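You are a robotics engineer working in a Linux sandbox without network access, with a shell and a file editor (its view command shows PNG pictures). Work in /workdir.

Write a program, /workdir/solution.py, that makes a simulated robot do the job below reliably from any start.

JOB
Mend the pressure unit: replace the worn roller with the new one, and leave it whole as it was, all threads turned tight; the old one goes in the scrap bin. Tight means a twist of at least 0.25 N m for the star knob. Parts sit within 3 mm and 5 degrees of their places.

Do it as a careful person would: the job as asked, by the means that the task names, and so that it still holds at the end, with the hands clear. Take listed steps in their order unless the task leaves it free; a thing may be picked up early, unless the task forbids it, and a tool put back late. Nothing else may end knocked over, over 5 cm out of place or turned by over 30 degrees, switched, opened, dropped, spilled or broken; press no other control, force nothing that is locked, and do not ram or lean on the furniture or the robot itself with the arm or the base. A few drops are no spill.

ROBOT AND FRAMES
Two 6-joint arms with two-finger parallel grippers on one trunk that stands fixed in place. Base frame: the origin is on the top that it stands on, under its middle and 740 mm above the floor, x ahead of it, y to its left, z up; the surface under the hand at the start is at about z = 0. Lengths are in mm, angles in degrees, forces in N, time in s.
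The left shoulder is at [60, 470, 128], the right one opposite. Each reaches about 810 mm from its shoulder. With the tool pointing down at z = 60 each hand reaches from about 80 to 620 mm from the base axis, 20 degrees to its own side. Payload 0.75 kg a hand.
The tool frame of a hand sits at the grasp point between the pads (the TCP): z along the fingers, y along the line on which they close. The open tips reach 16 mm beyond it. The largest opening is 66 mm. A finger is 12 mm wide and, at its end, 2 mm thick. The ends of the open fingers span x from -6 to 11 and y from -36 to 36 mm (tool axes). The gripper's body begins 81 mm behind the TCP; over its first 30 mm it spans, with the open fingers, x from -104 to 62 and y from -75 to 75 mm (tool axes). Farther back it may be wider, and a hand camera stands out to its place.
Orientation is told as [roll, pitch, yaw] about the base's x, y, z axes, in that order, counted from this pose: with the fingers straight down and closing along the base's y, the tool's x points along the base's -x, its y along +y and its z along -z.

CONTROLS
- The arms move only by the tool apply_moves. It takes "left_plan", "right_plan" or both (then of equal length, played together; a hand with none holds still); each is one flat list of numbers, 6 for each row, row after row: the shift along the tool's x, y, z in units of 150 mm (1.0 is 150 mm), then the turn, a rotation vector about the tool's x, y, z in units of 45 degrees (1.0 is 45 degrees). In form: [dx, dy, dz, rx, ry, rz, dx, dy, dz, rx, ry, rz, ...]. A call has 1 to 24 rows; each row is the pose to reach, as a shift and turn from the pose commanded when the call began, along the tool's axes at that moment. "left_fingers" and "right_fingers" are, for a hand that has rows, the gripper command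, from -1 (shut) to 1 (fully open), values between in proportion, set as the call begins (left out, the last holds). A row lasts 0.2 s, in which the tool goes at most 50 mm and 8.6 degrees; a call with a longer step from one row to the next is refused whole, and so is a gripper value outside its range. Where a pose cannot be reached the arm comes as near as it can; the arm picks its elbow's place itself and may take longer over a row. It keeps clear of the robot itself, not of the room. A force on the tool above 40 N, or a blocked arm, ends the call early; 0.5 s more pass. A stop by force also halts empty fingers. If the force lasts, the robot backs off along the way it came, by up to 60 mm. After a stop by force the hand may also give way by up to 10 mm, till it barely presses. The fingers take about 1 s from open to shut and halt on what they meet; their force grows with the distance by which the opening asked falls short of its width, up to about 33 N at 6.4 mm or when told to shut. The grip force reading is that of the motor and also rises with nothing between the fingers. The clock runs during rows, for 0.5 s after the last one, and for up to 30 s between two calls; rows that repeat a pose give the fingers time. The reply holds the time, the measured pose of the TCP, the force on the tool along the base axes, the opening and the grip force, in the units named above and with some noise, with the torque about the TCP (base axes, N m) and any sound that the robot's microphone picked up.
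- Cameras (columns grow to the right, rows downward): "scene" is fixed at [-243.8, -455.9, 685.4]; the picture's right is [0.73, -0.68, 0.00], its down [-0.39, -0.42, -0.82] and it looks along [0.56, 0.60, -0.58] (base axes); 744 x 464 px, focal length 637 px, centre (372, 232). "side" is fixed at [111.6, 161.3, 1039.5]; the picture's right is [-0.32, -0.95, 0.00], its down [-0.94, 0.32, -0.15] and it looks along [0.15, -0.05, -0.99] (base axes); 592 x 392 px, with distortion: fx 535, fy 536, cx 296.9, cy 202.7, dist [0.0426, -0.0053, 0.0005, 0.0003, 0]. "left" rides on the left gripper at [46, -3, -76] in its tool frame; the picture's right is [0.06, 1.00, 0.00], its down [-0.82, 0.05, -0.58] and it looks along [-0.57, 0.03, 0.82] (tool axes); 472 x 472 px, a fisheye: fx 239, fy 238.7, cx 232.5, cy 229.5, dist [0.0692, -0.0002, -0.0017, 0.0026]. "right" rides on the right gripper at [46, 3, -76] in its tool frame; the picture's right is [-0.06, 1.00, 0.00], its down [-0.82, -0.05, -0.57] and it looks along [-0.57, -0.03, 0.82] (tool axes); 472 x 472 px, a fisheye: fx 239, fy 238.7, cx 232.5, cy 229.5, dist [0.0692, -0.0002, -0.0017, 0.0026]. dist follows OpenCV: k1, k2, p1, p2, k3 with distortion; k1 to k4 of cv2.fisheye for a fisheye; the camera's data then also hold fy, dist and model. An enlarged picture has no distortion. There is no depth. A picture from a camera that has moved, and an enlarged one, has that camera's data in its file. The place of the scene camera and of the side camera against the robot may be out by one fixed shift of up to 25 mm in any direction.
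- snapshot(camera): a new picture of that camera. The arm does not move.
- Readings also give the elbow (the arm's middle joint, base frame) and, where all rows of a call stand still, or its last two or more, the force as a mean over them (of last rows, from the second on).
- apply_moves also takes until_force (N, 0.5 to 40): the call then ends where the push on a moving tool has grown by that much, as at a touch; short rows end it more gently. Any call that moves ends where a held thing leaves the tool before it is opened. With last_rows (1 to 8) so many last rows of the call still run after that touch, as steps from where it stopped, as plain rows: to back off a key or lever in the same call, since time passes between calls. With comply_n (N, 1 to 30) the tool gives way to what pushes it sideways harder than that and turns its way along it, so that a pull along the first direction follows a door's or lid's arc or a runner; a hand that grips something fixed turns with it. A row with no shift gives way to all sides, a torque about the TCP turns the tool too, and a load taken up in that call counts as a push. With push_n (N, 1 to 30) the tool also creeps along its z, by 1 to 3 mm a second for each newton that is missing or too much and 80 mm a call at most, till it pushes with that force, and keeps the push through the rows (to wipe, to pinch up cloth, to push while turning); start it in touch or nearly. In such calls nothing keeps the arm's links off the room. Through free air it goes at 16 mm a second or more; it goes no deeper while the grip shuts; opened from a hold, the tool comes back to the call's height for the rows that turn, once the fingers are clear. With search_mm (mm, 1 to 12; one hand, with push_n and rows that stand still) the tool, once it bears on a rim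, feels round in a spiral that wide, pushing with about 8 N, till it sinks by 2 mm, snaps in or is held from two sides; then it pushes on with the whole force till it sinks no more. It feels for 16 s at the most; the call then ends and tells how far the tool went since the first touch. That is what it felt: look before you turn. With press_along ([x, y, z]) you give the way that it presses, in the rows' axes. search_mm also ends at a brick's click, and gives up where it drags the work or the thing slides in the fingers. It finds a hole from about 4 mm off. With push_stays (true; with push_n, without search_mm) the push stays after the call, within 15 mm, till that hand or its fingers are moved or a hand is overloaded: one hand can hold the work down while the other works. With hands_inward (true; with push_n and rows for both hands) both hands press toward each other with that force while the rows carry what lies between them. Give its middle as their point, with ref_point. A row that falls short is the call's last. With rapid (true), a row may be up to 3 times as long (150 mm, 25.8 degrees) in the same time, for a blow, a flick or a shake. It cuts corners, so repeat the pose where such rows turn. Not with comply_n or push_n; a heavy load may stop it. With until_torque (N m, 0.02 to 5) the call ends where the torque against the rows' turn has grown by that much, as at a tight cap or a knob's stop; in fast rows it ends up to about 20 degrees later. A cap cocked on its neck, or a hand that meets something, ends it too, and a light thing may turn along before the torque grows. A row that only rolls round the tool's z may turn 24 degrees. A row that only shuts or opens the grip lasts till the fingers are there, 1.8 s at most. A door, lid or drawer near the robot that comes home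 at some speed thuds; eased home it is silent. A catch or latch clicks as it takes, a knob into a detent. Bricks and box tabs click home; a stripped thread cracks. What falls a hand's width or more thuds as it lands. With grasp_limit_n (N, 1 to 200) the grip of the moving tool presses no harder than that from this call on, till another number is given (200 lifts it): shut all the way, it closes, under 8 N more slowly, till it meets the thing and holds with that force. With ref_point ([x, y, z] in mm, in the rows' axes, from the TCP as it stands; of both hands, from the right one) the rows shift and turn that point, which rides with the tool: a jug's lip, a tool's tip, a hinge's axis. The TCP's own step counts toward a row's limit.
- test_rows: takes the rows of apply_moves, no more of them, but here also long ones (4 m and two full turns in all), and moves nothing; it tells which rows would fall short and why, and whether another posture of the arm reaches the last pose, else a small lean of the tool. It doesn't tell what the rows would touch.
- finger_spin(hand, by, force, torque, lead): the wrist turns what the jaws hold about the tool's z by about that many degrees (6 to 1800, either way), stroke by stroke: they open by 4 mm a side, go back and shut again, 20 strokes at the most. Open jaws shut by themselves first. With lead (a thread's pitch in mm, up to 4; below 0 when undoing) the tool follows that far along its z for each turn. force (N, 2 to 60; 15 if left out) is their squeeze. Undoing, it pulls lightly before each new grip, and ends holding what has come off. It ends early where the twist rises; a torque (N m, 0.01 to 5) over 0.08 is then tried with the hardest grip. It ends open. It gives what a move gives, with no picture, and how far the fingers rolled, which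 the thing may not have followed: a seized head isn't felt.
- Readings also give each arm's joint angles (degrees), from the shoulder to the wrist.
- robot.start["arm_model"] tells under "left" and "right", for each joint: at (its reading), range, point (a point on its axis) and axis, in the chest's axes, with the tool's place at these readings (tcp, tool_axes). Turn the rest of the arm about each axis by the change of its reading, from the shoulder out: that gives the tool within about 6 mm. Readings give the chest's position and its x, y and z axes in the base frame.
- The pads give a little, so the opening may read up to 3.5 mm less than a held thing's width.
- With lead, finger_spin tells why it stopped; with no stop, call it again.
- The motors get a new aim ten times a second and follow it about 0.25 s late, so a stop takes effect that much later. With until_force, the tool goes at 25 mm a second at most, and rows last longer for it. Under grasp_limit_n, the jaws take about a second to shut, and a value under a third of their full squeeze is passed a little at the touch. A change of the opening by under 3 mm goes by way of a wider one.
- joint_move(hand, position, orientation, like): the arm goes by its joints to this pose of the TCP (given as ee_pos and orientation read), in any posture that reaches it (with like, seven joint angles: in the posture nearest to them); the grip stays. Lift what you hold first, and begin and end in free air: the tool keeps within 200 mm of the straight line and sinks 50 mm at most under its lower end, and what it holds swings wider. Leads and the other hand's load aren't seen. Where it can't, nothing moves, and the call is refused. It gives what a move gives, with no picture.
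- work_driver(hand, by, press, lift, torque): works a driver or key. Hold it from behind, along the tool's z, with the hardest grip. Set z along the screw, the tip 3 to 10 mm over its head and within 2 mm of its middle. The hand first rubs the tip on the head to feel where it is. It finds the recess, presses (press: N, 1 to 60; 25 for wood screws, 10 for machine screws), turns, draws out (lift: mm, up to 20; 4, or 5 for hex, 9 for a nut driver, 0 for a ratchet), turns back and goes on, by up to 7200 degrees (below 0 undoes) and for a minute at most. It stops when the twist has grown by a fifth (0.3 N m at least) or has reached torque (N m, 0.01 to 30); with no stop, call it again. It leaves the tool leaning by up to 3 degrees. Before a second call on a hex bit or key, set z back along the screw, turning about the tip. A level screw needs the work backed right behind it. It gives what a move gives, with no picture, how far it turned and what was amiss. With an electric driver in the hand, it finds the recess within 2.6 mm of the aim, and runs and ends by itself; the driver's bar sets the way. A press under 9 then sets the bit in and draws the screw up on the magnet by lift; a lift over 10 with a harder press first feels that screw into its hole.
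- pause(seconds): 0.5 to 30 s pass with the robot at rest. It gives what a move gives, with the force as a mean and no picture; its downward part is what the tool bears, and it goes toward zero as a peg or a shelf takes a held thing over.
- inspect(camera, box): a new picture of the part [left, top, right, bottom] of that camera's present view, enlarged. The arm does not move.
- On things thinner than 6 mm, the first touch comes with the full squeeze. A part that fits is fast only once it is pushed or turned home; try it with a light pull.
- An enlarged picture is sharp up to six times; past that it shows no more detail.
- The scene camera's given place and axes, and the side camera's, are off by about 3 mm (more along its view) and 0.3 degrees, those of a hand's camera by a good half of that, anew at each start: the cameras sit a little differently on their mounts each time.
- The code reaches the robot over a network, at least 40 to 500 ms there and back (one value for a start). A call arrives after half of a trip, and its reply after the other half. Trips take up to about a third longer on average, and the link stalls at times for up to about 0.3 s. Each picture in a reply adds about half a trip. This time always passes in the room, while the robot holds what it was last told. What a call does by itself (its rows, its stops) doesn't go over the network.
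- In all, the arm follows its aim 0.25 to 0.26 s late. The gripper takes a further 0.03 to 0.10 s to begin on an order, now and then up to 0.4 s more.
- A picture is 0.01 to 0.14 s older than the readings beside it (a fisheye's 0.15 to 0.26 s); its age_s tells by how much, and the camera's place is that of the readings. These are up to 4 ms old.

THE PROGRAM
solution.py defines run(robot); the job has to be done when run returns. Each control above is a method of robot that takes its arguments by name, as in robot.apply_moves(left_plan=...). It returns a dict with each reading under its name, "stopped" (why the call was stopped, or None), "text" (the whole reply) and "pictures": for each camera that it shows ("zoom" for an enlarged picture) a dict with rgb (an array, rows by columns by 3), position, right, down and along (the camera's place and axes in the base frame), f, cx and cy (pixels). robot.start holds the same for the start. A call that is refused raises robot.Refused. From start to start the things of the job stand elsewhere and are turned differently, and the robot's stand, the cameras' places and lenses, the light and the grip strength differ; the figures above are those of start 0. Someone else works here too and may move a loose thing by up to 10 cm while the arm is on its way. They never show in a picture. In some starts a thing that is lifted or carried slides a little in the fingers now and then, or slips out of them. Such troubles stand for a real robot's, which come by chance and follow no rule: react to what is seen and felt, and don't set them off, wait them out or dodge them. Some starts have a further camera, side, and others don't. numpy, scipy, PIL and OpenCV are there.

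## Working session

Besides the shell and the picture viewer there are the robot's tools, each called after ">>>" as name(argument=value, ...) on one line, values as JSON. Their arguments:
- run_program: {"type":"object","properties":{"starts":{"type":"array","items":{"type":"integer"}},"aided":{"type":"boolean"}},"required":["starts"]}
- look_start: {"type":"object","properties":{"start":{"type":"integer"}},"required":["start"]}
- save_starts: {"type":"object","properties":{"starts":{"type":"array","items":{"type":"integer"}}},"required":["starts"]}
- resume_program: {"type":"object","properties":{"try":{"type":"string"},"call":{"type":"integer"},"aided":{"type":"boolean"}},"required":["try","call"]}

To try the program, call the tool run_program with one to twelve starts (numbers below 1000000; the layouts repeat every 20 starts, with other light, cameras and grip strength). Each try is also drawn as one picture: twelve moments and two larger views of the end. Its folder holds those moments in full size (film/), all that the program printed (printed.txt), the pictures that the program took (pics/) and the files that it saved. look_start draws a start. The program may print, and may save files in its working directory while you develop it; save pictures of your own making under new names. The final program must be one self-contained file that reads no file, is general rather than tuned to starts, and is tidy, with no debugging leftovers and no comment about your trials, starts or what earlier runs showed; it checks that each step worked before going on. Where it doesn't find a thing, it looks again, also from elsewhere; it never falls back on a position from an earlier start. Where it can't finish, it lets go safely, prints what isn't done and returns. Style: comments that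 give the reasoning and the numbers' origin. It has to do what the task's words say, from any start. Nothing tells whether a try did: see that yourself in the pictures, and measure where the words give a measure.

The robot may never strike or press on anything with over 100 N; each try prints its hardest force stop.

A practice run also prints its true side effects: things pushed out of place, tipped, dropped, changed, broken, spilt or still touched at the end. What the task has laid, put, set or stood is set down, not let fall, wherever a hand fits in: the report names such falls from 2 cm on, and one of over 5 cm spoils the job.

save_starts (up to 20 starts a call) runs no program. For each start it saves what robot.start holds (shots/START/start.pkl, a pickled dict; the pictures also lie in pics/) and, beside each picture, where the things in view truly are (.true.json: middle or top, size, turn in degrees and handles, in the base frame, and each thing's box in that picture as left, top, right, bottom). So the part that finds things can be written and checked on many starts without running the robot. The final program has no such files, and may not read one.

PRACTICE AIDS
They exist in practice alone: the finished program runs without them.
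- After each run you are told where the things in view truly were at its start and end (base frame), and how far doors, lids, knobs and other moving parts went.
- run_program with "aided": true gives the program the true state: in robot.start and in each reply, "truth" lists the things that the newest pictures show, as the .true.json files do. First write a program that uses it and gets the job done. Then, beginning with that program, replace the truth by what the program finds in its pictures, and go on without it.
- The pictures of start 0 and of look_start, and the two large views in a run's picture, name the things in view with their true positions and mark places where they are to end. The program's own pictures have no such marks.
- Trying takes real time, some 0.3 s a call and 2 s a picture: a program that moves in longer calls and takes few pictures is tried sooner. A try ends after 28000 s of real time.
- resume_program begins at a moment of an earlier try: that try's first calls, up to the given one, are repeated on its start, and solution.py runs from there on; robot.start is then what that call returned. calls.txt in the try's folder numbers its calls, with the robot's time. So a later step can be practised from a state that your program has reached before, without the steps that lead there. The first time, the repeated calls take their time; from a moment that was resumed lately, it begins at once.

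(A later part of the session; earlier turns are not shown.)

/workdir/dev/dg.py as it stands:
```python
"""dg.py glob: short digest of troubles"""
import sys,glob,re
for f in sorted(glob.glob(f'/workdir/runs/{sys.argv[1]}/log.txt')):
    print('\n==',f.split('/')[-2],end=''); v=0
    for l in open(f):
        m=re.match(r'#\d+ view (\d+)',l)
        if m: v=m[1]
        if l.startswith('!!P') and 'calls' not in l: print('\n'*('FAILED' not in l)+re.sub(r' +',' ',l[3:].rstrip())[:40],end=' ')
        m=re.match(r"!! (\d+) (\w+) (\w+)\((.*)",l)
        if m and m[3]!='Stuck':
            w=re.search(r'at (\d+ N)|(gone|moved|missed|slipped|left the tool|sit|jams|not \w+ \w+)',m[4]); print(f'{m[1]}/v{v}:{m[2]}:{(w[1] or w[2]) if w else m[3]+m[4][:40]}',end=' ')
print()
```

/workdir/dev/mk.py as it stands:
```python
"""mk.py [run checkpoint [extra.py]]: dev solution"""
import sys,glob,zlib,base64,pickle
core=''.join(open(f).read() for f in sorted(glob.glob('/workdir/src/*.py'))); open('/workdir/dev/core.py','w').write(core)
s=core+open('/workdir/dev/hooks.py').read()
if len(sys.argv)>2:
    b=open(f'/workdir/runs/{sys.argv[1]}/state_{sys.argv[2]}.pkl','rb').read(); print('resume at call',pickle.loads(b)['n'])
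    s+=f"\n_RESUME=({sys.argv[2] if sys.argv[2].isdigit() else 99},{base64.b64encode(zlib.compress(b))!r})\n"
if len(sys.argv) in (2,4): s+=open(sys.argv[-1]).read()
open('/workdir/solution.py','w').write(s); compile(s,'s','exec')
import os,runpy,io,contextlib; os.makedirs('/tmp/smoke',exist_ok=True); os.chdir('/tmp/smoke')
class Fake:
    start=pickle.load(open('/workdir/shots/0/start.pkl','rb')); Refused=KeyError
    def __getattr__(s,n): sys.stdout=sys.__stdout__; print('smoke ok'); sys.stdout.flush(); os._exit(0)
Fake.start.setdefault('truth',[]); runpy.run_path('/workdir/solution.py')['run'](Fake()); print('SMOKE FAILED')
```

```bash
cd /workdir; sed -n 401,750p src/40_job.py
```

```text
        """Learn an arm's errors from two views of the unit, with the wrist turned between them."""
        good = 0
        for spin in (-50, 110, 30, -110) if arm is self.fitter else (-60, 60, -120, 0, 120):
            self.hover(arm, self.survey.place, spin)
            view = arm.look()
            if self.survey.lock(arm, view):
                self.table.add(view)
                good += 1
                if good == 2:
                    break
        if arm.side not in self.survey.seen_from:
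            raise Retry(f"the {arm.side} hand's camera does not make out the unit")

    def survey_table(self):
        """Calibrate both hands on the unit, and make sure that all is there before taking it apart."""
        views = [self.first_view(arm) for arm in self.arms]
        self.find_unit([guess[:3, 3] for view in views for guess in guess_units(view)])
        for arm in sorted(self.arms, key=lambda arm: arm is not self.fitter):
            self.calibrate(arm)
        for part in self.knob, self.plate, self.worn:
            part.pose = self.seat(part)
        self.find(self.bin)
        self.find(self.new)

    def see_unit(self, view, needed=True):
        """Bring the unit's place and the arm's error up to date from a view over the unit.

        Two marks may lie up to 16 mm from where they were; a single one is believed within 5 mm only.
        """
        arm = self.fitter
        pins = arm.part is not self.plate and self.on_unit(self.plate)      # they stand out on the blue plate only
        if not any(self.survey.update(arm, view, pins, reach, least, loose=least > 1)
                   for reach, least in ((7, 2), (16, 2), (5, 1))) and needed:
            raise Retry("the unit is not where it was", self.survey)
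        if arm.part:
            arm.part.pose = arm.tool @ arm.held

    def work_pose(self, part):
        """The tool's pose on a seated part: the camera over the roller's end, where it sees two bolts."""
        for yaw in (0, -20, 20) if part in (self.worn, self.new) else (0, 180):
            T = self.seat(part) @ turned(z=yaw) @ part.grip
            if self.fitter.posture(raised(T, 70)) is not None:
                return T
        raise Stuck("the unit is out of reach")

    def inspect(self, part):
        """Look at a part from just above its seat. False if it is not there, at any height on its pin."""
        self.travel(self.fitter, raised(self.work_pose(part), 50))
        view = self.look(self.fitter)
        self.see_unit(view)
        fits = []
        for rise in np.arange(0, self.depths[part] + 1, 6):
            fits += [part.fit(view, raised(self.seat(part), rise) @ turned(z=yaw), ON_PIN)
                     for yaw in ((0, 20, 40) if part is self.knob else (0,))]       # its lobes repeat at 60
            T, share = max(fits, key=lambda fit: fit[1])
            if share > SURE_FIT:
                break
        if share > GOOD_FIT:
            part.pose = T
        return share > GOOD_FIT

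    def check_seated(self, part):
        """See that a part is in its place, a little more strictly than the 3 mm and 5 degrees asked for."""
        seen = self.inspect(part)
        beside, above, askew = self.off_seat(part)
        if not seen or beside > 2.5 or above > 2 or askew > 4:
            raise Retry(f"the {part.name} does not sit", part)

    def lift_off(self, part):
        """Draw the plate or a roller straight up off its pins."""
        arm = self.fitter
        if not self.inspect(part):
            raise Retry(f"the {part.name} is not in its place", part)
        grip = raised(self.work_pose(part), self.off_seat(part)[1])
        arm.move(raised(grip, 38))
        arm.settle(grip, within=(0.8, 0.8, 1, 1, 1, 1))
        self.close(arm, part)
        if arm.push(raised(self.work_pose(part), self.depths[part] + 8), 5, 14):
            raise Retry(f"the {part.name} jams on its pin")
        self.check_held(arm)
        # If it has slid in the fingers, it may still be on the pin.
        arm.push(raised(arm.tool, max(self.depths[part] + 8 - self.off_seat(part)[1], 0.1)), 5, 14)

    def align(self, part):
        """Hold the part 4 mm over its pin, looking and correcting in turn. Gives its seated pose.

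        The pins' chamfers take up about a millimetre, so 0.8 mm is near enough.
        """
        arm, depth = self.fitter, self.depths[part]
        # The first look is from a little aside, where the load leaves at least one bolt in view.
        aside = raised(self.work_pose(part) @ pose([25, 14, 0]) @ inv(part.grip), depth + 22)
        self.travel(arm, aside @ inv(self.as_held(part)))
        mouth = raised(pose(), -part.rests[0][2, 3])        # of the bore, on the part's underside
        for attempt in range(4):
            self.see_unit(self.check_held(arm), needed=not attempt)
            seat = self.work_pose(part) @ inv(part.grip)
            goal, point = raised(seat, depth + 4) @ mouth, self.as_held(part) @ mouth
            if not attempt:
                arm.move(raised(goal, 14) @ inv(point), pace=10)
            elif norm(step_to(arm.tool @ point, goal)[:2]) < 0.8:
                break
            arm.settle(goal, point, within=(0.6, 0.6, 1.5, 0.8, 0.8, 0.6 if part is self.plate else 3))
        return seat

    def as_held(self, part):
        """The part's pose in the fitter's hand: of those that look alike, the one nearest to the planned grip."""
        self.fitter.held = part.twin_near(self.fitter.held, inv(part.grip))
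        return self.fitter.held

    def put_on(self, part):
        """Slide the plate or the new roller down over its pins, and see that it sits."""
        arm = self.fitter
        if arm.part or not self.on_unit(part):
            self.fetch(arm, part)
        elif self.off_seat(part)[1] > 2:
            self.lift_off(part)
        else:
            return self.check_seated(part)
        for _ in range(4):
            seat = self.align(part)
            home = raised(seat, -5) @ inv(arm.held)
            while arm.push(home, 3, 9) and arm.tool[2, 3] > home[2, 3] + 9 and arm.rub():
                pass        # with half a millimetre of play it may hang on the pin's edge
            self.see_unit(self.check_held(arm), needed=False)
            if self.off_seat(part)[1] < 2:
                self.let_go(arm)
                return self.check_seated(part)
            arm.push(raised(seat, self.depths[part] + 8) @ inv(arm.held), 5, 14)
        if self.lift_clear(arm):
            self.park(arm, arm)     # a fresh grip may hold it straighter
        raise Retry(f"the {part.name} does not go down over its pin")

    def grip_knob(self, wrist):
        """Close on the knob on its stud, with the last joint within 30 degrees of the given angle."""
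        arm, knob = self.fitter, self.knob
        angle = wrist - arm.q[5]
        angle += wrap(yaw_of(knob.pose) - yaw_of(arm.tool) - angle, 60)
        yaw = yaw_of(arm.tool) + angle
        arm.roll(angle)
        T, share = knob.fit(self.look(arm), upright(knob.pose[:2, 3], knob.pose[2, 3], yaw), ON_STUD)
        if share < GOOD_FIT:
            raise Retry("the star knob is not on its stud", knob)
        knob.pose = upright(T[:2, 3], T[2, 3], yaw_of(T))
        arm.settle(knob.pose @ knob.grip, within=(0.7, 0.7, 1.5, 1, 1, 3))
        self.close(arm, knob)

    def turn_knob(self, wrist):
        """Turn the last joint to this angle, following the thread up or down."""
        angle = wrist - self.fitter.q[5]
        self.fitter.roll(angle, PITCH * angle / 360)
        if angle < 0:
            self.running.append(self.fitter.twist)

    def reach_knob(self):
        """Bring the open fingers down over the knob on its stud."""
        if not self.inspect(self.knob):
            raise Retry("the star knob is not on its stud", self.knob)
        self.fitter.move(raised(self.fitter.tool, -25))
        self.fitter.move(raised(self.fitter.tool, 10), pace=4)      # to learn what a free, slow rise reads

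    def undo_knob(self):
        """Turn the knob up stroke by stroke, until a light pull takes it along: some 8 mm at 1 mm a stroke."""
        arm = self.fitter
        self.reach_knob()
        for _ in range(10):
            self.grip_knob(30 - WRIST_END)
            self.turn_knob(WRIST_END)
            if not arm.push(raised(arm.tool, 14), 2, 9):
                self.check_held(arm)
                return
            self.let_go(arm, back=0)
        raise Retry("the star knob does not come off")

    def take_off(self, part, taker):
        """Take a part off the unit and lay it down where the taker reaches it."""
        if not self.fitter.part and self.on_unit(part):
            if part is self.knob:
                self.undo_knob()
            else:
                self.lift_off(part)
        if self.fitter.part:
            self.park(self.fitter, taker)

    def in_bin(self, part):
        return (np.abs(carry(inv(self.bin.pose), part.pose[:3, 3])) < BIN_HALF + [-15, -15, 0]).all()

    def place_in_bin(self, arm):
        """Carry the worn roller over the bin, and see that the bin is still there. Gives its pose on the floor."""
        for _ in range(4):
            middle = self.bin.pose[:2, 3]
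            poses = upright(middle, BIN_FLOOR + ROLLER_H / 2) @ self.worn.twins @ inv(arm.held)
            T = self.choose(arm, poses[poses[:, 2, 2] < 0], 0, OPEN_GAP, self.bin)[1]
            if T is None:
                raise Stuck("the scrap bin is out of reach")
            if not self.spot(self.bin, self.look_past_load(arm, raised(T, 130))):
                self.find(self.bin)
            if norm(self.bin.pose[:2, 3] - middle) < 12:    # the open fingers have 16 mm to its walls
                return T @ arm.held
        raise Retry("the scrap bin does not stay in its place")

    def scrap_roller(self):
        """Stand the worn roller in the bin; if that is on the other side, it changes hands on the table."""
        arm = self.nearest_arm(self.bin.pose[:3, 3])
        self.take_off(self.worn, arm)
        if not arm.part:
            self.find(self.bin)
            if self.in_bin(self.worn):
                return
        self.fetch(arm, self.worn, 30)
        self.set_down(arm, self.place_in_bin(arm))
        arm.move(raised(arm.tool, 40))
        if not self.spot(self.worn, self.look(arm)) or not self.in_bin(self.worn):
            raise Retry("the worn roller is not in the bin", self.worn)

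    def start_knob(self):
        """Set the knob on the stud and turn it until a light pull no longer lifts it."""
        arm = self.fitter
        self.fetch(arm, self.knob)
        for _ in range(4):
            arm.push(raised(self.align(self.knob), -3) @ inv(arm.held), 1.5, 4)
            self.turn_knob(-WRIST_END)
            if arm.push(raised(arm.tool, 8), 2, 9):
                return self.let_go(arm, back=0)
        raise Retry("the star knob's thread does not catch")

    def tighten(self):
        """Turn the knob on in steps, as far as the wrist goes. True once it is tight.

        On its seat the twist grows by 0.02 N m a degree. What the wrist reads while the knob
        runs free is taken for friction.
        """
        arm, twist = self.fitter, 0.0
        arm.roll(-5, -PITCH / 2)
        while twist < TIGHT and arm.q[5] > 10 - WRIST_END:
            arm.send([arm.aim @ turned(z=12 if twist < 0.1 else 3)] * 2)
            twist = arm.twist - np.median(self.running)
            if twist < 0.1:
                self.running.append(arm.twist)
        return twist >= TIGHT

    def fit_knob(self):
        """Run the knob down in whole strokes, and by feel for the last two millimetres."""
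        arm = self.fitter
        if arm.part or not self.on_unit(self.knob):
            self.start_knob()
        else:
            self.reach_knob()
        for _ in range(10):
            self.grip_knob(WRIST_END - 30)
            if self.off_seat(self.knob)[1] > 2:     # a stroke takes it 1 mm down
                self.turn_knob(-WRIST_END)
            elif self.tighten():
                self.let_go(arm)
                return self.check_seated(self.knob)
            self.let_go(arm, back=0)
        raise Retry("the star knob does not get tight")

    def lift_clear(self, arm):
        """Lift a hand's load clear of what is under it. False if it has none, or a pin or the thread holds it."""
        part = arm.part
        if not part or not arm.holds(part):
            return False
        arm.relax()
        part.pose = arm.tool @ arm.held
        left = self.depths[part] + 3 - self.off_seat(part)[1]
        if self.on_unit(part) and left > 0 and arm.push(raised(arm.tool, left + 6), 2, 12):
            return False
        arm.move(self.within_reach(arm, raised(arm.tool, 25)), pace=10)
        return True

    def recover(self):
        """After a slip or a knock: get the hand clear, and find what it has lost."""
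        for arm in list(self.busy):
            if not self.lift_clear(arm):
                self.lost += [arm.part] if arm.part else []
                self.unload(arm)
            arm.reset_aim()
        while self.lost:
            if self.lost[-1] is self.survey:
                self.find_unit_again()
            else:
                self.find_again(self.lost[-1])
            self.lost.pop()

    def find_unit_again(self):
        """Try the bolts' pattern up to 10 cm round the unit's last place; what sat on it has gone along."""
        before, riders = self.survey.unit, [part for part in self.seats if self.on_unit(part)]
        shifts = sorted(itertools.product(range(-100, 101, 20), repeat=2), key=norm)
        self.find_unit([before[:3, 3]], [before @ upright(shift, 0) for shift in shifts])
        for part in riders:
            part.pose = self.survey.unit @ inv(before) @ part.pose

    def find_again(self, part):
        """A part lost near its seat may have slid down its pin; else it lies somewhere on the table."""
        if self.off_seat(part)[0] > 30 or not self.inspect(part):
            part.pose = upright(part.pose[:2, 3], 0, yaw_of(part.pose)) @ part.rests[0]
            self.find(part)

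    def steps(self):
        return [(self.survey_table, "finding the parts"),
                (lambda: self.take_off(self.knob, self.fitter), "taking the star knob off"),
                (lambda: self.take_off(self.plate, self.fitter), "taking the bridge plate off"),
                (self.scrap_roller, "scrapping the worn roller"),
                (lambda: self.put_on(self.new), "fitting the new roller"),
                (lambda: self.put_on(self.plate), "fitting the bridge plate"),
                (self.fit_knob, "fitting and tightening the star knob")]

    def attempt(self, step):
        """Do a step. Each one begins from wherever its part is, so that it can simply be repeated."""
        for tries in range(8):
            try:
                if tries:
                    self.recover()
                return step()
            except Retry as trouble:
                print(f"Trying again, as {trouble}.")
                self.lost += [trouble.lost] if trouble.lost else []
        raise Stuck("a step went wrong eight times")

    def leave(self):
        """Lay down what a hand still holds, and take both hands away. One stage failing doesn't stop the next."""
        for arm in list(self.busy):
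                if self.lift_clear(arm):
                    self.park(arm, arm)
                if arm.gap < OPEN_GAP - 3:
                    self.unload(arm)
                self.withdraw(arm)


def run(robot):
    job = Job(robot)
    to_do = job.steps()
    try:
        while to_do:
            job.attempt(to_do[0][0])
            to_do.pop(0)
        print("The unit is mended, and the worn roller is in the scrap bin.")
    except Exception as reason:     # whatever has gone wrong, the hands must let go safely
        print(f"Stopped: {reason}. Not done: {', '.join(name for _, name in to_do)}.")
    job.leave()
```

```bash
cd /workdir/dev; (timeout 560 python3 ts.py '020*' 4 > /tmp/ts.out 2>&1 &) ; cd /workdir; timeout 500 python3 dev/pg.py '020*' 2>&1 | tail -30; sleep 5; tail -20 /tmp/ts.out
```

```text
020_start19 oller c30 room 44 under 0.0 | plate c-10 room 58 under 0.0 |  knob c-9 room 13 under 0.0
020_start40 oller c12 room 18 under 0.0 | plate c-2 room 58 under 0.1 |  knob c-9 room 20 under 0.0
020_start41 oller* c2 room 44 under 0.0 0.2s | plate c-3 room 58 under 0.1 |  knob c-8 room 14 under 0.0
020_start42 oller* c-8 room 17 under 0.0 0.3s | plate c-9 room 43 under 0.0 |  knob c4 room 22 under 0.1
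020_start43 oller* c-9 room 34 under 0.0 0.2s | plate c3 room 57 under 0.2 |  knob c-9 room 13 under 0.0
020_start44 oller* c25 room 32 under 0.0 0.3s | plate c-9 room 59 under 0.0 |  knob c-10 room 12 under 0.0
020_start45 oller c10 room 32 under 0.0 | plate c-8 room 58 under 0.0 |  knob c-5 room 10 under 0.0
020_start46 oller* c-10 room 18 under 0.0 0.3s | plate c-9 room 60 under 0.0 |  knob c-8 room 11 under 0.0
020_start47 oller* c2 room 13 under 0.0 0.1s | plate c-8 room 58 under 0.0 |  knob c-9 room 11 under 0.0
020_start48 oller* c-8 room 21 under 0.0 0.2s | plate c-10 room 59 under 0.0 |  knob c-10 room 10 under 0.0
020_start49 oller* c3 room 28 under 0.0 0.3s | plate c1 room 57 under 0.2 |  knob c-10 room 18 under 0.0
020_start50 oller c59 room 46 under 1.2 | plate c-10 room 58 under 0.0 |  knob c-10 room 18 under 0.0
```

```bash
sleep 200; tail -30 /tmp/ts.out; cat /workdir/dev/ts.py | head -60
```

```text
('bridge plate', 'FALSE') 2 020/45:39 020/49:39
('bridge plate', 'POSE') 1 020/41:39
('bridge plate', 'miss') 1 020/44:39
('bridge plate', 'ok') 10 
('new roller', 'ok') 52 
('scrap bin', 'ok') 7 
('star knob', 'miss') 1 020/44:55
('star knob', 'ok') 13 
('worn roller', 'miss') 3 020/19:7 020/40:3 020/41:19
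('worn roller', 'ok') 11 
"""ts.py runglob stride [names]: search replay"""
from vf import *
import glob, collections, types
from multiprocessing import Pool
def bench(d):
    b=Bench.__new__(Bench); b.parts=list(parts.values()); b.bin=parts['scrap bin']; b.base=Part("base", block(np.r_[BASE_HALF, BASE_TOP]), None, [], []); b.survey=types.SimpleNamespace(unit=d['unit'])
    for n,p in parts.items(): p.pose=d['poses'][n]
    return b
def work(r):
    run=r.split('/')[-1]; V=load(run); out=[]
    for i,d in list(enumerate(V))[3::int(sys.argv[2])]:
        if d['gap']<60: continue
        v=mk(d); b=bench(d)
        for n,(c,yaw,tilt) in d['truth'].items():
            if n not in parts or len(sys.argv)>3 and n.split()[0] not in sys.argv[3:]: continue
            p=parts[n]; T=upright(c,c[2],yaw); u=carry(inv(d['unit']),c)
            if T[2,3]>60 or norm(u[:2]-[45,0])<5: continue
            vis=p.outline(v,T)[2] if norm(T[:2,3]-v.camera[:2,3])<300 else 0
            if vis<.5 and i%3: continue
            F=b.search(p,v); dist=norm(T[:3,3]-v.camera[:3,3]); steep=(v.camera[2,3]-T[2,3])/dist
            if F is None: k='miss' if vis>.9 and steep>.6 else None
            elif norm(F[:3,3]-T[:3,3])>22: k='FALSE'
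            elif abs(np.degrees(np.arccos(F[2,2]))-tilt if n=='star knob' else lean_of(F)-min(tilt,180-tilt))>20: k='POSE'
            else: k='ok' if tilt<20 else 'ok tipped'
            if k: out.append((n,k,f'{run}:{i}'))
    return out
if __name__=='__main__':
    R=sum(Pool(2).map(work,sorted(glob.glob('/workdir/runs/'+sys.argv[1]))),[])
    G=collections.defaultdict(list)
    for n,k,w in R: G[n,k].append(w.replace('_start','/'))
    for k in sorted(G): print(k,len(G[k]),'' if k[1][:2]=='ok' else ' '.join(G[k][:10]))
```

```bash
cd /workdir; python3 dev/ds.py bridge 020/45:39 020/49:39 020/41:39 2>&1 | tail -40; cat dev/ds.py | head -40
```

```text
020/45:39 ([330.0, 357.0, 5.0], -100.0, 0) -> (array([336.5, 383.9,   3.7]), 0)
    ((0.22),90,15,[335,352,15],0.0) ((0.72),0,5,[337,384,4],0.0)
020/49:39 ([332.0, 358.0, 5.0], -99.0, 0) -> (array([333.3, 324.7,  15.0]), 90)
    ((0.46),0,5,[328,361,5],0.0) ((0.82),90,15,[333,325,15],0.0)
020/41:39 ([270.0, 310.0, 5.0], -80.0, 0) -> (array([263.8, 313.0,  12.7]), 88)
    ((0.64),0,5,[273,314,4],0.0) ((0.64),0,4,[273,314,4],0.0) ((0.82),90,14,[264,313,13],0.0) ((0.82),90,15,[264,313,13],0.0)
"""ds.py name run:view ...: trace a search"""
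from ts import *
_f=Part.fit
def fit(s,v,g,*a,**k):
    T,sh=_f(s,v,g,*a,**k); out.append((round(sh,2),int(np.degrees(np.arccos(g[2,2]))),int(g[2,3]),T[:3,3].round().astype(int).tolist(),round(float(brass(v)[s.cover(v,T)>0].mean()),2))); return T,sh
Part.fit=fit
n=[k for k in parts if sys.argv[1] in k][0]
for a in sys.argv[2:]:
    run,i=a.replace('/','_start').split(':'); d=get(run)[int(i)]; out=[]; F=bench(d).search(parts[n],mk(d))
    print(a,d['truth'].get(n),'->',None if F is None else (F[:3,3],int(np.degrees(np.arccos(F[2,2])))))
    best={}
    for o in sorted(out): best[o[1:3]]=o
    print('   ',*[str(o).replace('np.float64','').replace(' ','') for o in best.values()])
```

```bash
cd /workdir; python3 dev/vf.py 020_start45:39 020_start49:39 020_start41:39 2>&1 | tail; cat dev/vf.py | head -60
```

```text
"""vf.py run:view ... [z]: views with the fits drawn"""
import sys; sys.path.insert(0,'/workdir/dev')
from core import *
from lv import *
np.set_printoptions(precision=1,suppress=True,linewidth=200,floatmode='fixed')
parts={p.name:p for p in make_parts()}; _c={}
def get(run):
    if run not in _c: _c[run]=load(run)
    return _c[run]
def mk(d): return View(d['pic'],d['tool'],d['mount'],d['gap'],d['table'])
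def draw(d,zoom,size=472):
    v=mk(d); M=np.array([[size/472,0,0],[0,size/472,0]]); px=[]
    if d.get('fits'):
        f=max(d['fits'],key=lambda f:f['share']); p=parts[f['name']]; v.tool=f.get('tool',v.tool); px=v.pixels(carry(f['T'],p.outline(v,f['T'])[0]))
        if zoom and len(px): c=(px.max(0)+px.min(0))/2; k=size/(np.ptp(px,axis=0).max()+40); M=np.array([[k,0,size/2-k*c[0]],[0,k,size/2-k*c[1]]])
    im=cv2.warpAffine(255*(v.rgb/255)**.75,M,(size,size),flags=cv2.INTER_CUBIC).clip(0,255).astype(np.uint8)
    for p in px: cv2.circle(im,tuple((M@np.r_[p,1]).round().astype(int).tolist()),1,(0,255,0),-1)
    return im
if __name__=='__main__':
    A=[a for a in sys.argv[1:] if a!='z']; ims=[]; lab=[]
    for a in A:
        run,ii=a.split(':')
        for i in ii.split(','): ims.append(draw(get(run)[int(i)],'z' in sys.argv)); lab.append(run.split('start')[1]+':'+i)
    sheet(ims,min(4,len(ims)),'a',lab)
```

View /workdir/view/a.png

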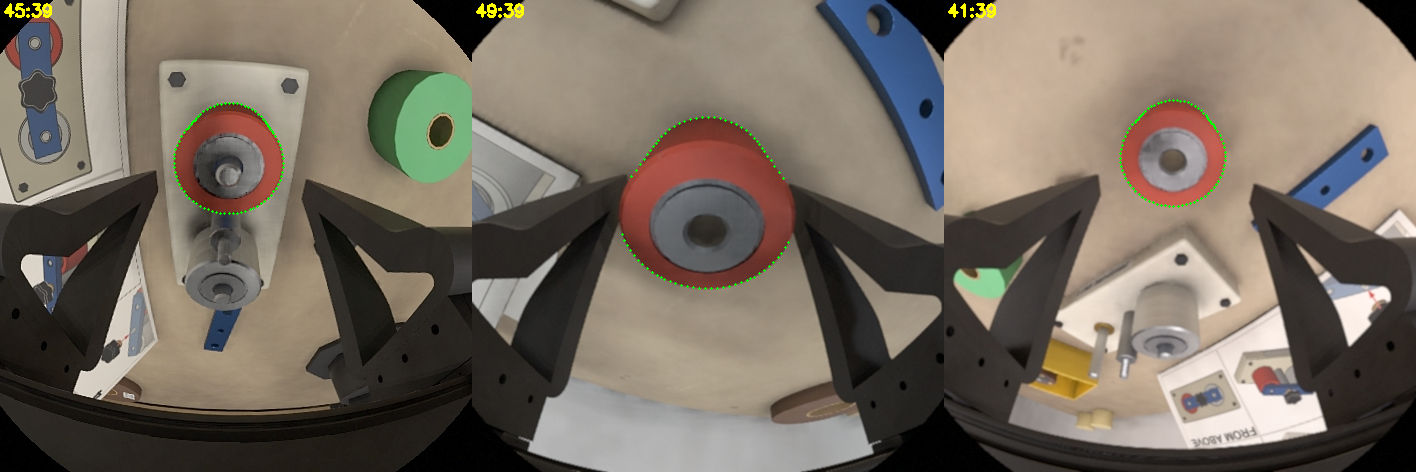

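```bash
cd /workdir; cp -r src bak/src_2130; python3 dev/mk.py; cat dev/hooks.py | head -80
```

```text
smoke ok

# ======== DEV HOOKS
import pickle as _pk, time as _time, traceback as _tb, base64 as _b64, zlib as _zl
np.set_printoptions(precision=1,suppress=True,linewidth=220,floatmode='fixed')
_log=open('log.txt','w'); _views=open('views.pkl','wb'); _S={'n':0,'v':0,'job':None,'truth':{},'t':0,'d':0}
def LOG(*a,print=print): print(*a,file=_log,flush=True)
def rpy(T): return Rotation.from_matrix(T[:3,:3]@DOWN).as_euler('xyz',degrees=True)
def PS(T): return 'None' if T is None else f'{T[:3,3]} z{np.degrees(T[:3,2])} yaw {yaw_of(T):.1f}'
class Spy:
    def __init__(s,r): s.r=r; s.start=r.start; s.Refused=r.Refused
    def __getattr__(s,n):
        def f(**k):
            _S['n']+=1; _S['call']=n+' '+str({a:(len(b)//6 if a.endswith('plan') else np.round(b,2).tolist() if not isinstance(b,str) else b) for a,b in k.items() if a not in('like','hand')}).replace("'",'').replace('left_','').replace('right_','')
            r=getattr(s.r,n)(**k)
            for t in r.get('truth',[]):
                if 'centre' in t:
                    v=(t['centre'],t['yaw'],t['tilt'])
                    if _S['truth'].get(t['name'],v)!=v: LOG('      TRUTH',t['name'],*v)
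                    _S['truth'][t['name']]=v
            return r
        return f
_take=Arm.take
def take(s,r):
    _take(s,r); k=s.side; _S['t']=r['time_s']
    extra=[l for l in r['text'].split('\n') if not l.startswith(('left_','right_','time_s','chest','left joints','right joints'))]
    LOG(f"#{_S['n']} {r['time_s']} {k[0]} {_S.get('call','').replace('apply_moves ','')} -> {s.tool[:3,3]} {rpy(s.tool)} F{np.array(s.force)} Tz {s.twist} gap {s.gap}",*extra)
    if r.get('stopped') or any('ound' in l or 'hear' in l for l in extra): LOG('!!',_S['n'],*extra)
Arm.take=take
_look=Arm.look
def look(s):
    v=_look(s); _S['v']+=1; v.n=_S['v']-1; LOG(f"#{_S['n']} view {v.n}")
    _pk.dump(dict(side=s.side,pic=v.picture,tool=v.tool,mount=v.mount,gap=v.gap,table=s.table_colour,truth=dict(_S['truth']),call=_S['n'],unit=_S['job'].survey.unit,poses={p.name:p.pose for p in _S['job'].parts}),_views); _views.flush()
    return v
Arm.look=look
_up=Survey.update
def up(s,arm,view,*a,**k):
    b=inv(s.unit)@arm.tool; _S['spots']=''; r=_up(s,arm,view,*a,**k); LOG('  . update v',view.n,r,_S['spots'],step_to(b,inv(s.unit)@arm.tool),'unit',s.place,'in unit',(inv(s.unit)@arm.tool)[:3,3])
    _pk.dump(dict(fix=view.n,tool=view.tool,unit=s.unit),_views); _views.flush()
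    return r
Survey.update=up
_fs=find_spot
def find_spot(*a):
    r=_fs(*a); _S['spots']+='-' if r is None else 'x'; return r
_fit=Part.fit
def fit(s,view,guess,*a,**k):
    T,sh=_fit(s,view,guess,*a,**k); LOG(f'  . fit v {view.n} {s.name} {sh:.2f}',step_to(guess,T),PS(T),'in hand',(inv(view.tool)@T)[:3,3],'true',_S['truth'].get(s.name,''))
    _pk.dump(dict(fit=view.n,name=s.name,guess=guess,T=T,share=sh,a=a,k=k),_views)
    return T,sh
Part.fit=fit
def _wrap(C,n):
    f=getattr(C,n)
    def g(s,*a,**k):
        d=lambda x: getattr(x,'name',None) or getattr(x,'side',None) or (f'{x[:3,3]}' if getattr(x,'shape',0)==(4,4) else 'view' if isinstance(x,View) else ' '.join(map(d,x)) if isinstance(x,tuple) else f'{x:.2f}' if isinstance(x,float) else getattr(x,'__name__',None) or str(x))
        LOG('>'*(_S['d']+1),n,*map(d,a),f"#{_S['n']} t{_S['t']}"); _S['d']+=1
        try:
            r=f(s,*a,**k)
            if r is not None and not isinstance(r,View): LOG('<'*_S['d'],n,d(r))
            return r
        except Exception as e:
            if not hasattr(e,'told'): e.told=1; LOG('!!',_S['n'],n,repr(e),'' if isinstance(e,(Retry,Stuck)) else _tb.format_exc())
            raise
        finally: _S['d']-=1
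    setattr(C,n,g)
for C in (Bench,Job):
    for n,f in list(vars(C).items()):
        if callable(f) and not isinstance(f,staticmethod) and n not in ('__init__','nearest_arm','heights','look','seat','off_seat','on_unit','work_pose','as_held','steps','see_unit','check_held','spot','travel','choose','in_bin'): _wrap(C,n)
for n in ('push','settle'): _wrap(Arm,n)
def _state(job):
    P=list(job.parts)
    return dict(n=_S['n'],arms=[{**{k:getattr(a,k) for k in ('error','aim','mount','table_colour','held','drag')},'L':{k and P.index(k):v for k,v in a.leads.items()},'part':P.index(a.part) if a.part else None} for a in job.arms],
        survey=dict(place=job.survey.place,cov=job.survey.cov,seen_from=job.survey.seen_from),seen=job.table.seen.astype(np.int16),poses=[p.pose for p in P],busy=[a in job.busy for a in job.arms],fitter=job.arms.index(job.fitter) if job.fitter else None)
def CHECK(name): _pk.dump(_state(_S['job']),open(f'state_{name}.pkl','wb')); LOG('CHECK',name,_S['n'],_S['t'])
def RESTORE(job,blob):
    st=_pk.loads(_zl.decompress(_b64.b64decode(blob))); _S['n']=st['n']
    for a,d in zip(job.arms,st['arms']): l=d.pop('lead',None); vars(a).update(d); a.leads={None:l} if l is not None else {None if k is None else job.parts[k]:v for k,v in d['L'].items()}; a.part=None if d['part'] is None else job.parts[d['part']]
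    vars(job.survey).update(st['survey']); job.table.seen=st['seen'].astype(float); job.fitter=job.arms[st['fitter']]
    for p,T in zip(job.parts,st['poses']): p.pose=T
    job.busy={a for a,b in zip(job.arms,st['busy']) if b}
_RESUME=None
_ji=Job.__init__
```

>>> run_program(starts=[53,54])

```text
start 53: the program ran to its end; ended at 749 s after 492 calls; force stops 0; side effects: none; picture: runs/035_start53/film.png
truly, at the start (base frame, mm): steel roller middle [330.0, 195.0, 51.0], turned -90.0 degrees; new roller middle [334.0, -5.0, 23.0], turned -161.0 degrees; bridge plate middle [330.0, 150.0, 79.0], turned -90.0 degrees; star knob middle [330.0, 150.0, 96.0], turned -90.0 degrees; worn roller middle [330.0, 105.0, 51.0], turned -90.0 degrees; scrap bin top [243.0, -182.0, 4.0], turned -89.0 degrees; scrap bin middle [243.0, -182.0, 25.0], turned -89.0 degrees; pressure unit base middle [330.0, 150.0, 46.0], turned -90.0 degrees; label roll middle [180.0, 70.0, 20.0], turned -90.0 degrees; leaflet middle [631.0, 72.0, 133.0], turned -84.0 degrees
truly, at the end (base frame, mm): steel roller middle [330.0, 195.0, 51.0], turned -90.0 degrees; new roller middle [330.0, 105.0, 51.0], turned 55.0 degrees; bridge plate middle [330.0, 149.0, 79.0], turned -90.0 degrees; star knob middle [330.0, 150.0, 96.0], turned 28.0 degrees; worn roller middle [243.0, -183.0, 27.0], turned -100.0 degrees; scrap bin top [243.0, -182.0, 4.0], turned -89.0 degrees; scrap bin middle [243.0, -182.0, 25.0], turned -89.0 degrees; pressure unit base middle [330.0, 150.0, 46.0], turned -90.0 degrees; label roll middle [180.0, 70.0, 20.0], turned -90.0 degrees
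Trying again, as the new roller has moved.
The unit is mended, and the worn roller is in the scrap bin.
calls 492 t 749.1 cpu 23

start 54: the program ran to its end; ended at 626 s after 433 calls; force stops 0; side effects: none; picture: runs/035_start54/film.png
truly, at the start (base frame, mm): steel roller middle [330.0, 195.0, 51.0], turned -90.0 degrees; new roller middle [409.0, -30.0, 23.0], turned 169.0 degrees; bridge plate middle [330.0, 150.0, 79.0], turned -90.0 degrees; star knob middle [330.0, 150.0, 96.0], turned -90.0 degrees; worn roller middle [330.0, 105.0, 51.0], turned -90.0 degrees; scrap bin top [346.0, -211.0, 4.0], turned -91.0 degrees; scrap bin middle [346.0, -211.0, 25.0], turned -91.0 degrees; pressure unit base middle [330.0, 150.0, 46.0], turned -90.0 degrees; label roll middle [180.0, 70.0, 20.0], turned -90.0 degrees; leaflet middle [552.0, 263.0, 133.0], turned -94.0 degrees
truly, at the end (base frame, mm): steel roller middle [330.0, 195.0, 51.0], turned -90.0 degrees; new roller middle [330.0, 105.0, 51.0], turned -41.0 degrees; bridge plate middle [330.0, 150.0, 79.0], turned -90.0 degrees; star knob middle [330.0, 150.0, 96.0], turned 28.0 degrees; worn roller middle [348.0, -211.0, 27.0], turned -97.0 degrees; scrap bin top [346.0, -211.0, 4.0], turned -91.0 degrees; scrap bin middle [346.0, -211.0, 25.0], turned -91.0 degrees; pressure unit base middle [330.0, 150.0, 46.0], turned -90.0 degrees; leaflet middle [552.0, 263.0, 133.0], turned -94.0 degrees; label roll middle [180.0, 70.0, 20.0], turned -90.0 degrees
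Trying again, as the new roller has moved.
Trying again, as the new roller has slipped out.
The unit is mended, and the worn roller is in the scrap bin.
calls 433 t 625.9 cpu 18
```

View /workdir/runs/035_start54/film.png

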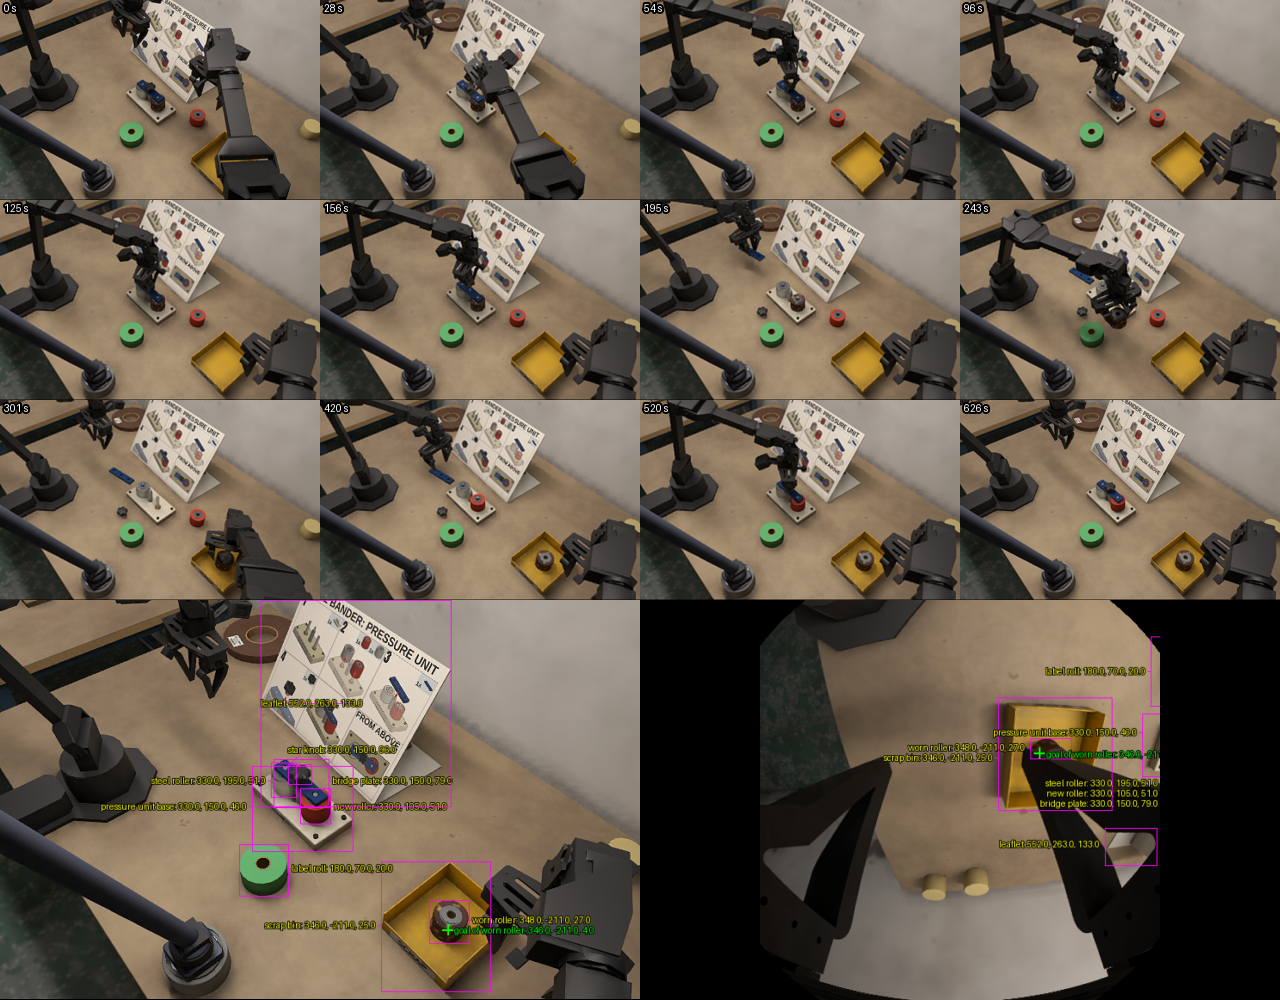

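```bash
cd /workdir; python3 dev/dg.py '035*' | cut -c1-220 | head -70
```

```text
== 035_start53212/v35:follow:moved 
== 035_start54205/v33:follow:moved 227/v37:align:slipped 
```

```bash
cd /workdir; for s in 53 54; do grep -n "new roller" runs/035_start$s/log.txt | cut -c1-230 | head -22; echo; done
```

```text
1284:>>> find new roller #23 t41.2
1607:>>>> search new roller view #25 t44.6
1608:  . fit v 7 new roller 1.00 [ 0.2 -1.7  1.0 -0.0 -0.0  0.1] [328.3  -5.1  23.5] z[-0.0  0.0 57.3] yaw 0.1 in hand [-18.0  99.4 188.9] true 
1609:  . fit v 7 new roller 0.37 [-0.4 -2.0 -0.1 -0.3  0.0 -2.6] [327.7  -7.7  27.9] z[ -2.6 -57.2   0.3] yaw -2.6 in hand [-16.1  98.2 184.3] true 
1610:  . fit v 7 new roller 0.52 [ 1.9 -0.2  0.1 -0.3 -0.1  2.7] [330.5  -6.0  28.1] z[ 17.5 -54.6   0.3] yaw 17.7 in hand [-19.2  97.2 184.3] true 
1611:  . fit v 7 new roller 0.38 [ 1.8 -0.9  0.1 -0.3 -0.1 -3.3] [330.7  -6.5  28.1] z[ 25.7 -51.2   0.3] yaw 26.7 in hand [-19.0  96.8 184.4] true 
11925:>> put_on new roller #207 t339.2
11926:>>> fetch left new roller #207 t339.2
11927:>>>> plan_grip left new roller 0 #207 t339.2
12618:>>>> take left new roller [329.3  -2.3  29.5] #207 t339.2
12994:>>>>> follow left new roller [329.3  -2.3  29.5] #211 t350.6
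12996:  . fit v 35 new roller 0.00 [0.0 0.0 0.0 0.0 0.0 0.0] [328.3  -5.1  23.5] z[-0.0  0.0 57.3] yaw 0.1 in hand [ 3.2 -0.2 67.1] true 
12997:>>>>>> search new roller view #212 t350.6
12998:  . fit v 35 new roller 1.00 [ 0.2  0.3 -0.5 -0.0 -0.0 -3.6] [385.4 -84.7  22.0] z[-0.0  0.0 57.3] yaw -3.6 in hand [ 58.8 -80.8  68.5] true 
12999:  . fit v 35 new roller 0.34 [ -1.1  -0.8  -0.1   0.0   0.2 -11.2] [381.3 -84.7  27.9] z[ 56.2 -11.2  -0.2] yaw 78.8 in hand [ 60.2 -77.0  62.6] true 
13000:  . fit v 35 new roller 0.27 [-0.1  3.4 -0.9 -0.1  0.2  8.0] [382.1 -81.3  27.1] z[52.7 22.4 -0.2] yaw 113.0 in hand [ 56.8 -76.6  63.4] true 
13001:  . fit v 35 new roller 0.36 [-1.6 -0.5 -0.5  0.0  0.2  1.1] [381.4 -84.3  27.5] z[ 55.6 -13.8  -0.2] yaw 76.1 in hand [ 59.8 -76.9  63.0] true 
13003:!! 212 follow Retry('the new roller has moved') 
13014:>>> find_again new roller #217 t357.7
13015:>>>> find new roller #217 t357.7
13392:  . fit v 36 new roller 1.00 [-1.6 -0.5  0.0  0.2  0.0 -0.1] [383.8 -85.1  22.5] z[ 0.0 -0.2 57.3] yaw 1.4 in hand [ 15.8   0.8 187.8] true 
13393:>> put_on new roller #221 t366.3

1002:>>> find new roller #21 t36.9
1325:>>>> search new roller view #23 t38.6
1326:  . fit v 6 new roller 1.00 [-0.1 -0.4  0.2  0.1 -0.2  0.3] [406.0 -28.9  22.7] z[-0.2 -0.1 57.3] yaw 0.3 in hand [-51.1  26.0 194.0] true 
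1327:  . fit v 6 new roller 0.37 [ 1.4 -0.6 -0.2 -0.2  0.1  7.3] [406.2 -30.9  27.8] z[22.1 52.9 -0.3] yaw 157.3 in hand [-50.1  24.5 188.7] true 
1328:  . fit v 6 new roller 0.40 [-0.6 -0.2 -0.1 -0.2  0.2  1.3] [404.2 -30.4  27.9] z[39.6 41.4 -0.3] yaw 136.3 in hand [-49.3  26.4 188.6] true 
1329:  . fit v 6 new roller 0.38 [ 1.6 -1.0 -0.1 -0.3  0.1 -1.8] [407.0 -31.6  27.9] z[16.6 54.9 -0.3] yaw 163.2 in hand [-50.2  23.5 188.7] true 
10304:>> put_on new roller #200 t306.0
10305:>>> fetch left new roller #200 t306.0
10306:>>>> plan_grip left new roller 0 #200 t306.0
10997:>>>> plan_grip left new roller 180 0 #200 t306.0
11688:>>>> plan_grip right new roller 180 0 #200 t306.0
12379:>>>> take left new roller [404.9 -28.0  29.1] #200 t306.0
12755:>>>>> follow left new roller [404.9 -28.0  29.1] #204 t316.3
12757:  . fit v 33 new roller 0.00 [0.0 0.0 0.0 0.0 0.0 0.0] [406.0 -28.9  22.7] z[-0.2 -0.1 57.3] yaw 0.3 in hand [18.1  0.5 62.6] true 
12758:>>>>>> search new roller view #205 t316.3
12759:  . fit v 33 new roller 1.00 [-0.8  1.2 -0.3 -0.0 -0.0 -0.0] [340.1   3.5  22.2] z[-0.0  0.0 57.3] yaw -0.0 in hand [ 80.1 -16.4  27.0] true 
12760:  . fit v 33 new roller 0.22 [ 0.2 -3.0 -0.9  0.0  0.1 -8.0] [341.1  -1.0  27.1] z[56.7 -7.9 -0.1] yaw 82.0 in hand [ 74.5 -19.2  24.6] true 
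12761:  . fit v 33 new roller 0.44 [-5.8 -0.6 -1.9 -0.2  0.0 -3.0] [336.0   3.3  26.1] z[ -3.0 -57.2   0.2] yaw -3.0 in hand [ 80.7 -19.1  22.1] true 
12762:  . fit v 33 new roller 0.39 [-3.1  6.7  1.2 -0.1  0.3  0.7] [338.7   8.9  29.2] z[55.1 15.5 -0.3] yaw 105.7 in hand [ 80.4 -13.2  18.7] true 
12764:!! 205 follow Retry('the new roller has moved') 
12775:>>> find_again new roller #210 t322.9
12776:>>>> find new roller #210 t322.9
```

```bash
cd /workdir; awk '/^#22[3-9] |^#23[0-9] |^!!|^>>? |^>>> /' runs/035_start54/log.txt | grep -v solids | sed -n '/^#223/,/^#239/p' | cut -c1-260
```

```text
#223 340.1 l {plan: 2} -> [336.4   1.1  27.5] [  -0.7   -0.9 -139.7] F[-4.3  6.3  0.8] Tz -0.03 gap 66.1
#224 341.7 l {plan: 2, fingers: -1.0} -> [336.5   1.4  27.4] [  -0.8   -0.8 -139.4] F[-5.7  9.4  2.6] Tz 0.03 gap 55.0
#225 343.5 l {plan: 6} -> [335.4   3.6  47.3] [  -1.8   -0.6 -139.4] F[ 0.3  0.4 -9.9] Tz 0.03 gap 55.0
#226 view 37
>>> align new roller #226 t343.5
#227 345.8 l {plan: 7} -> [325.3  20.5 135.8] [  -1.9   -0.6 -139.1] F[ 2.4 -4.0  2.2] Tz -0.01 gap 0.1 stopped in row 7 (left hand): the held thing left the tool; the commanded pose is now the measured one
!! 227 stopped in row 7 (left hand): the held thing left the tool; the commanded pose is now the measured one
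!! 227 align Retry('the new roller has slipped out') 
>> recover #227 t345.8
>>> lift_clear left #227 t345.8
>>> unload left #227 t345.8
#228 346.6 l {plan: 1} -> [325.4  20.6 136.0] [  -1.9   -0.5 -139.1] F[ 3.4 -3.7 -3.6] Tz -0.03 gap 0.1
#229 347.8 l {plan: 2, fingers: -0.51} -> [324.9  19.8 137.0] [  -1.8   -0.8 -139.1] F[-2.1  3.6 -6.1] Tz -0.01 gap 16.1
#230 349.8 l {plan: 7} -> [326.0  19.8 193.8] [  -0.5   -1.1 -138.9] F[-10.7  17.8  -8.3] Tz 0.02 gap 16.1
#231 351.4 l {plan: 2, fingers: 1.0} -> [326.3  19.3 193.6] [  -0.4   -1.2 -138.9] F[-0.9  0.2  1.5] Tz 0.01 gap 65.5
#232 352.2 l joint_move {position: [325.51, 10.24, 208.75], orientation: [4.19, -2.58, -138.25]} -> [326.3  19.2 192.6] [  -0.4   -1.2 -138.9] F[  6.2 -10.5   5.0] Tz 0.0 gap 65.5
>>> find_again new roller #232 t352.2
#233 355.8 l {plan: 15} -> [319.2  36.8 208.0] [ -0.0  -9.9 -59.1] F[  9.3 -15.4   4.2] Tz -0.04 gap 65.5
#234 view 38
>> put_on new roller #234 t355.8
>>> fetch left new roller #234 t355.8
#235 358.1 l {plan: 7} -> [332.9  10.1 119.3] [ -0.5   0.1 -67.1] F[-9.0 17.1 -4.3] Tz 0.02 gap 65.5
#236 359.7 l {plan: 5} -> [333.5   9.6  87.9] [ -0.4  -0.0 -67.1] F[ 0.8 -2.7  4.5] Tz 0.0 gap 65.5
#237 view 39
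#238 361.1 l {plan: 3} -> [334.0   9.9  67.1] [ -0.6   0.2 -65.5] F[ 0.7 -3.2  4.9] Tz -0.03 gap 65.5
#239 362.1 l {plan: 2, fingers: 1.0} -> [334.0  10.1  66.7] [ -0.6   0.3 -65.5] F[ 1.7 -1.6  4.9] Tz -0.05 gap 65.5
```

```bash
cd /workdir; sed -i "s/'choose','in_bin'): _wrap/'choose','in_bin','solids','room'): _wrap/" dev/hooks.py; python3 dev/mk.py
```

```text
smoke ok
```

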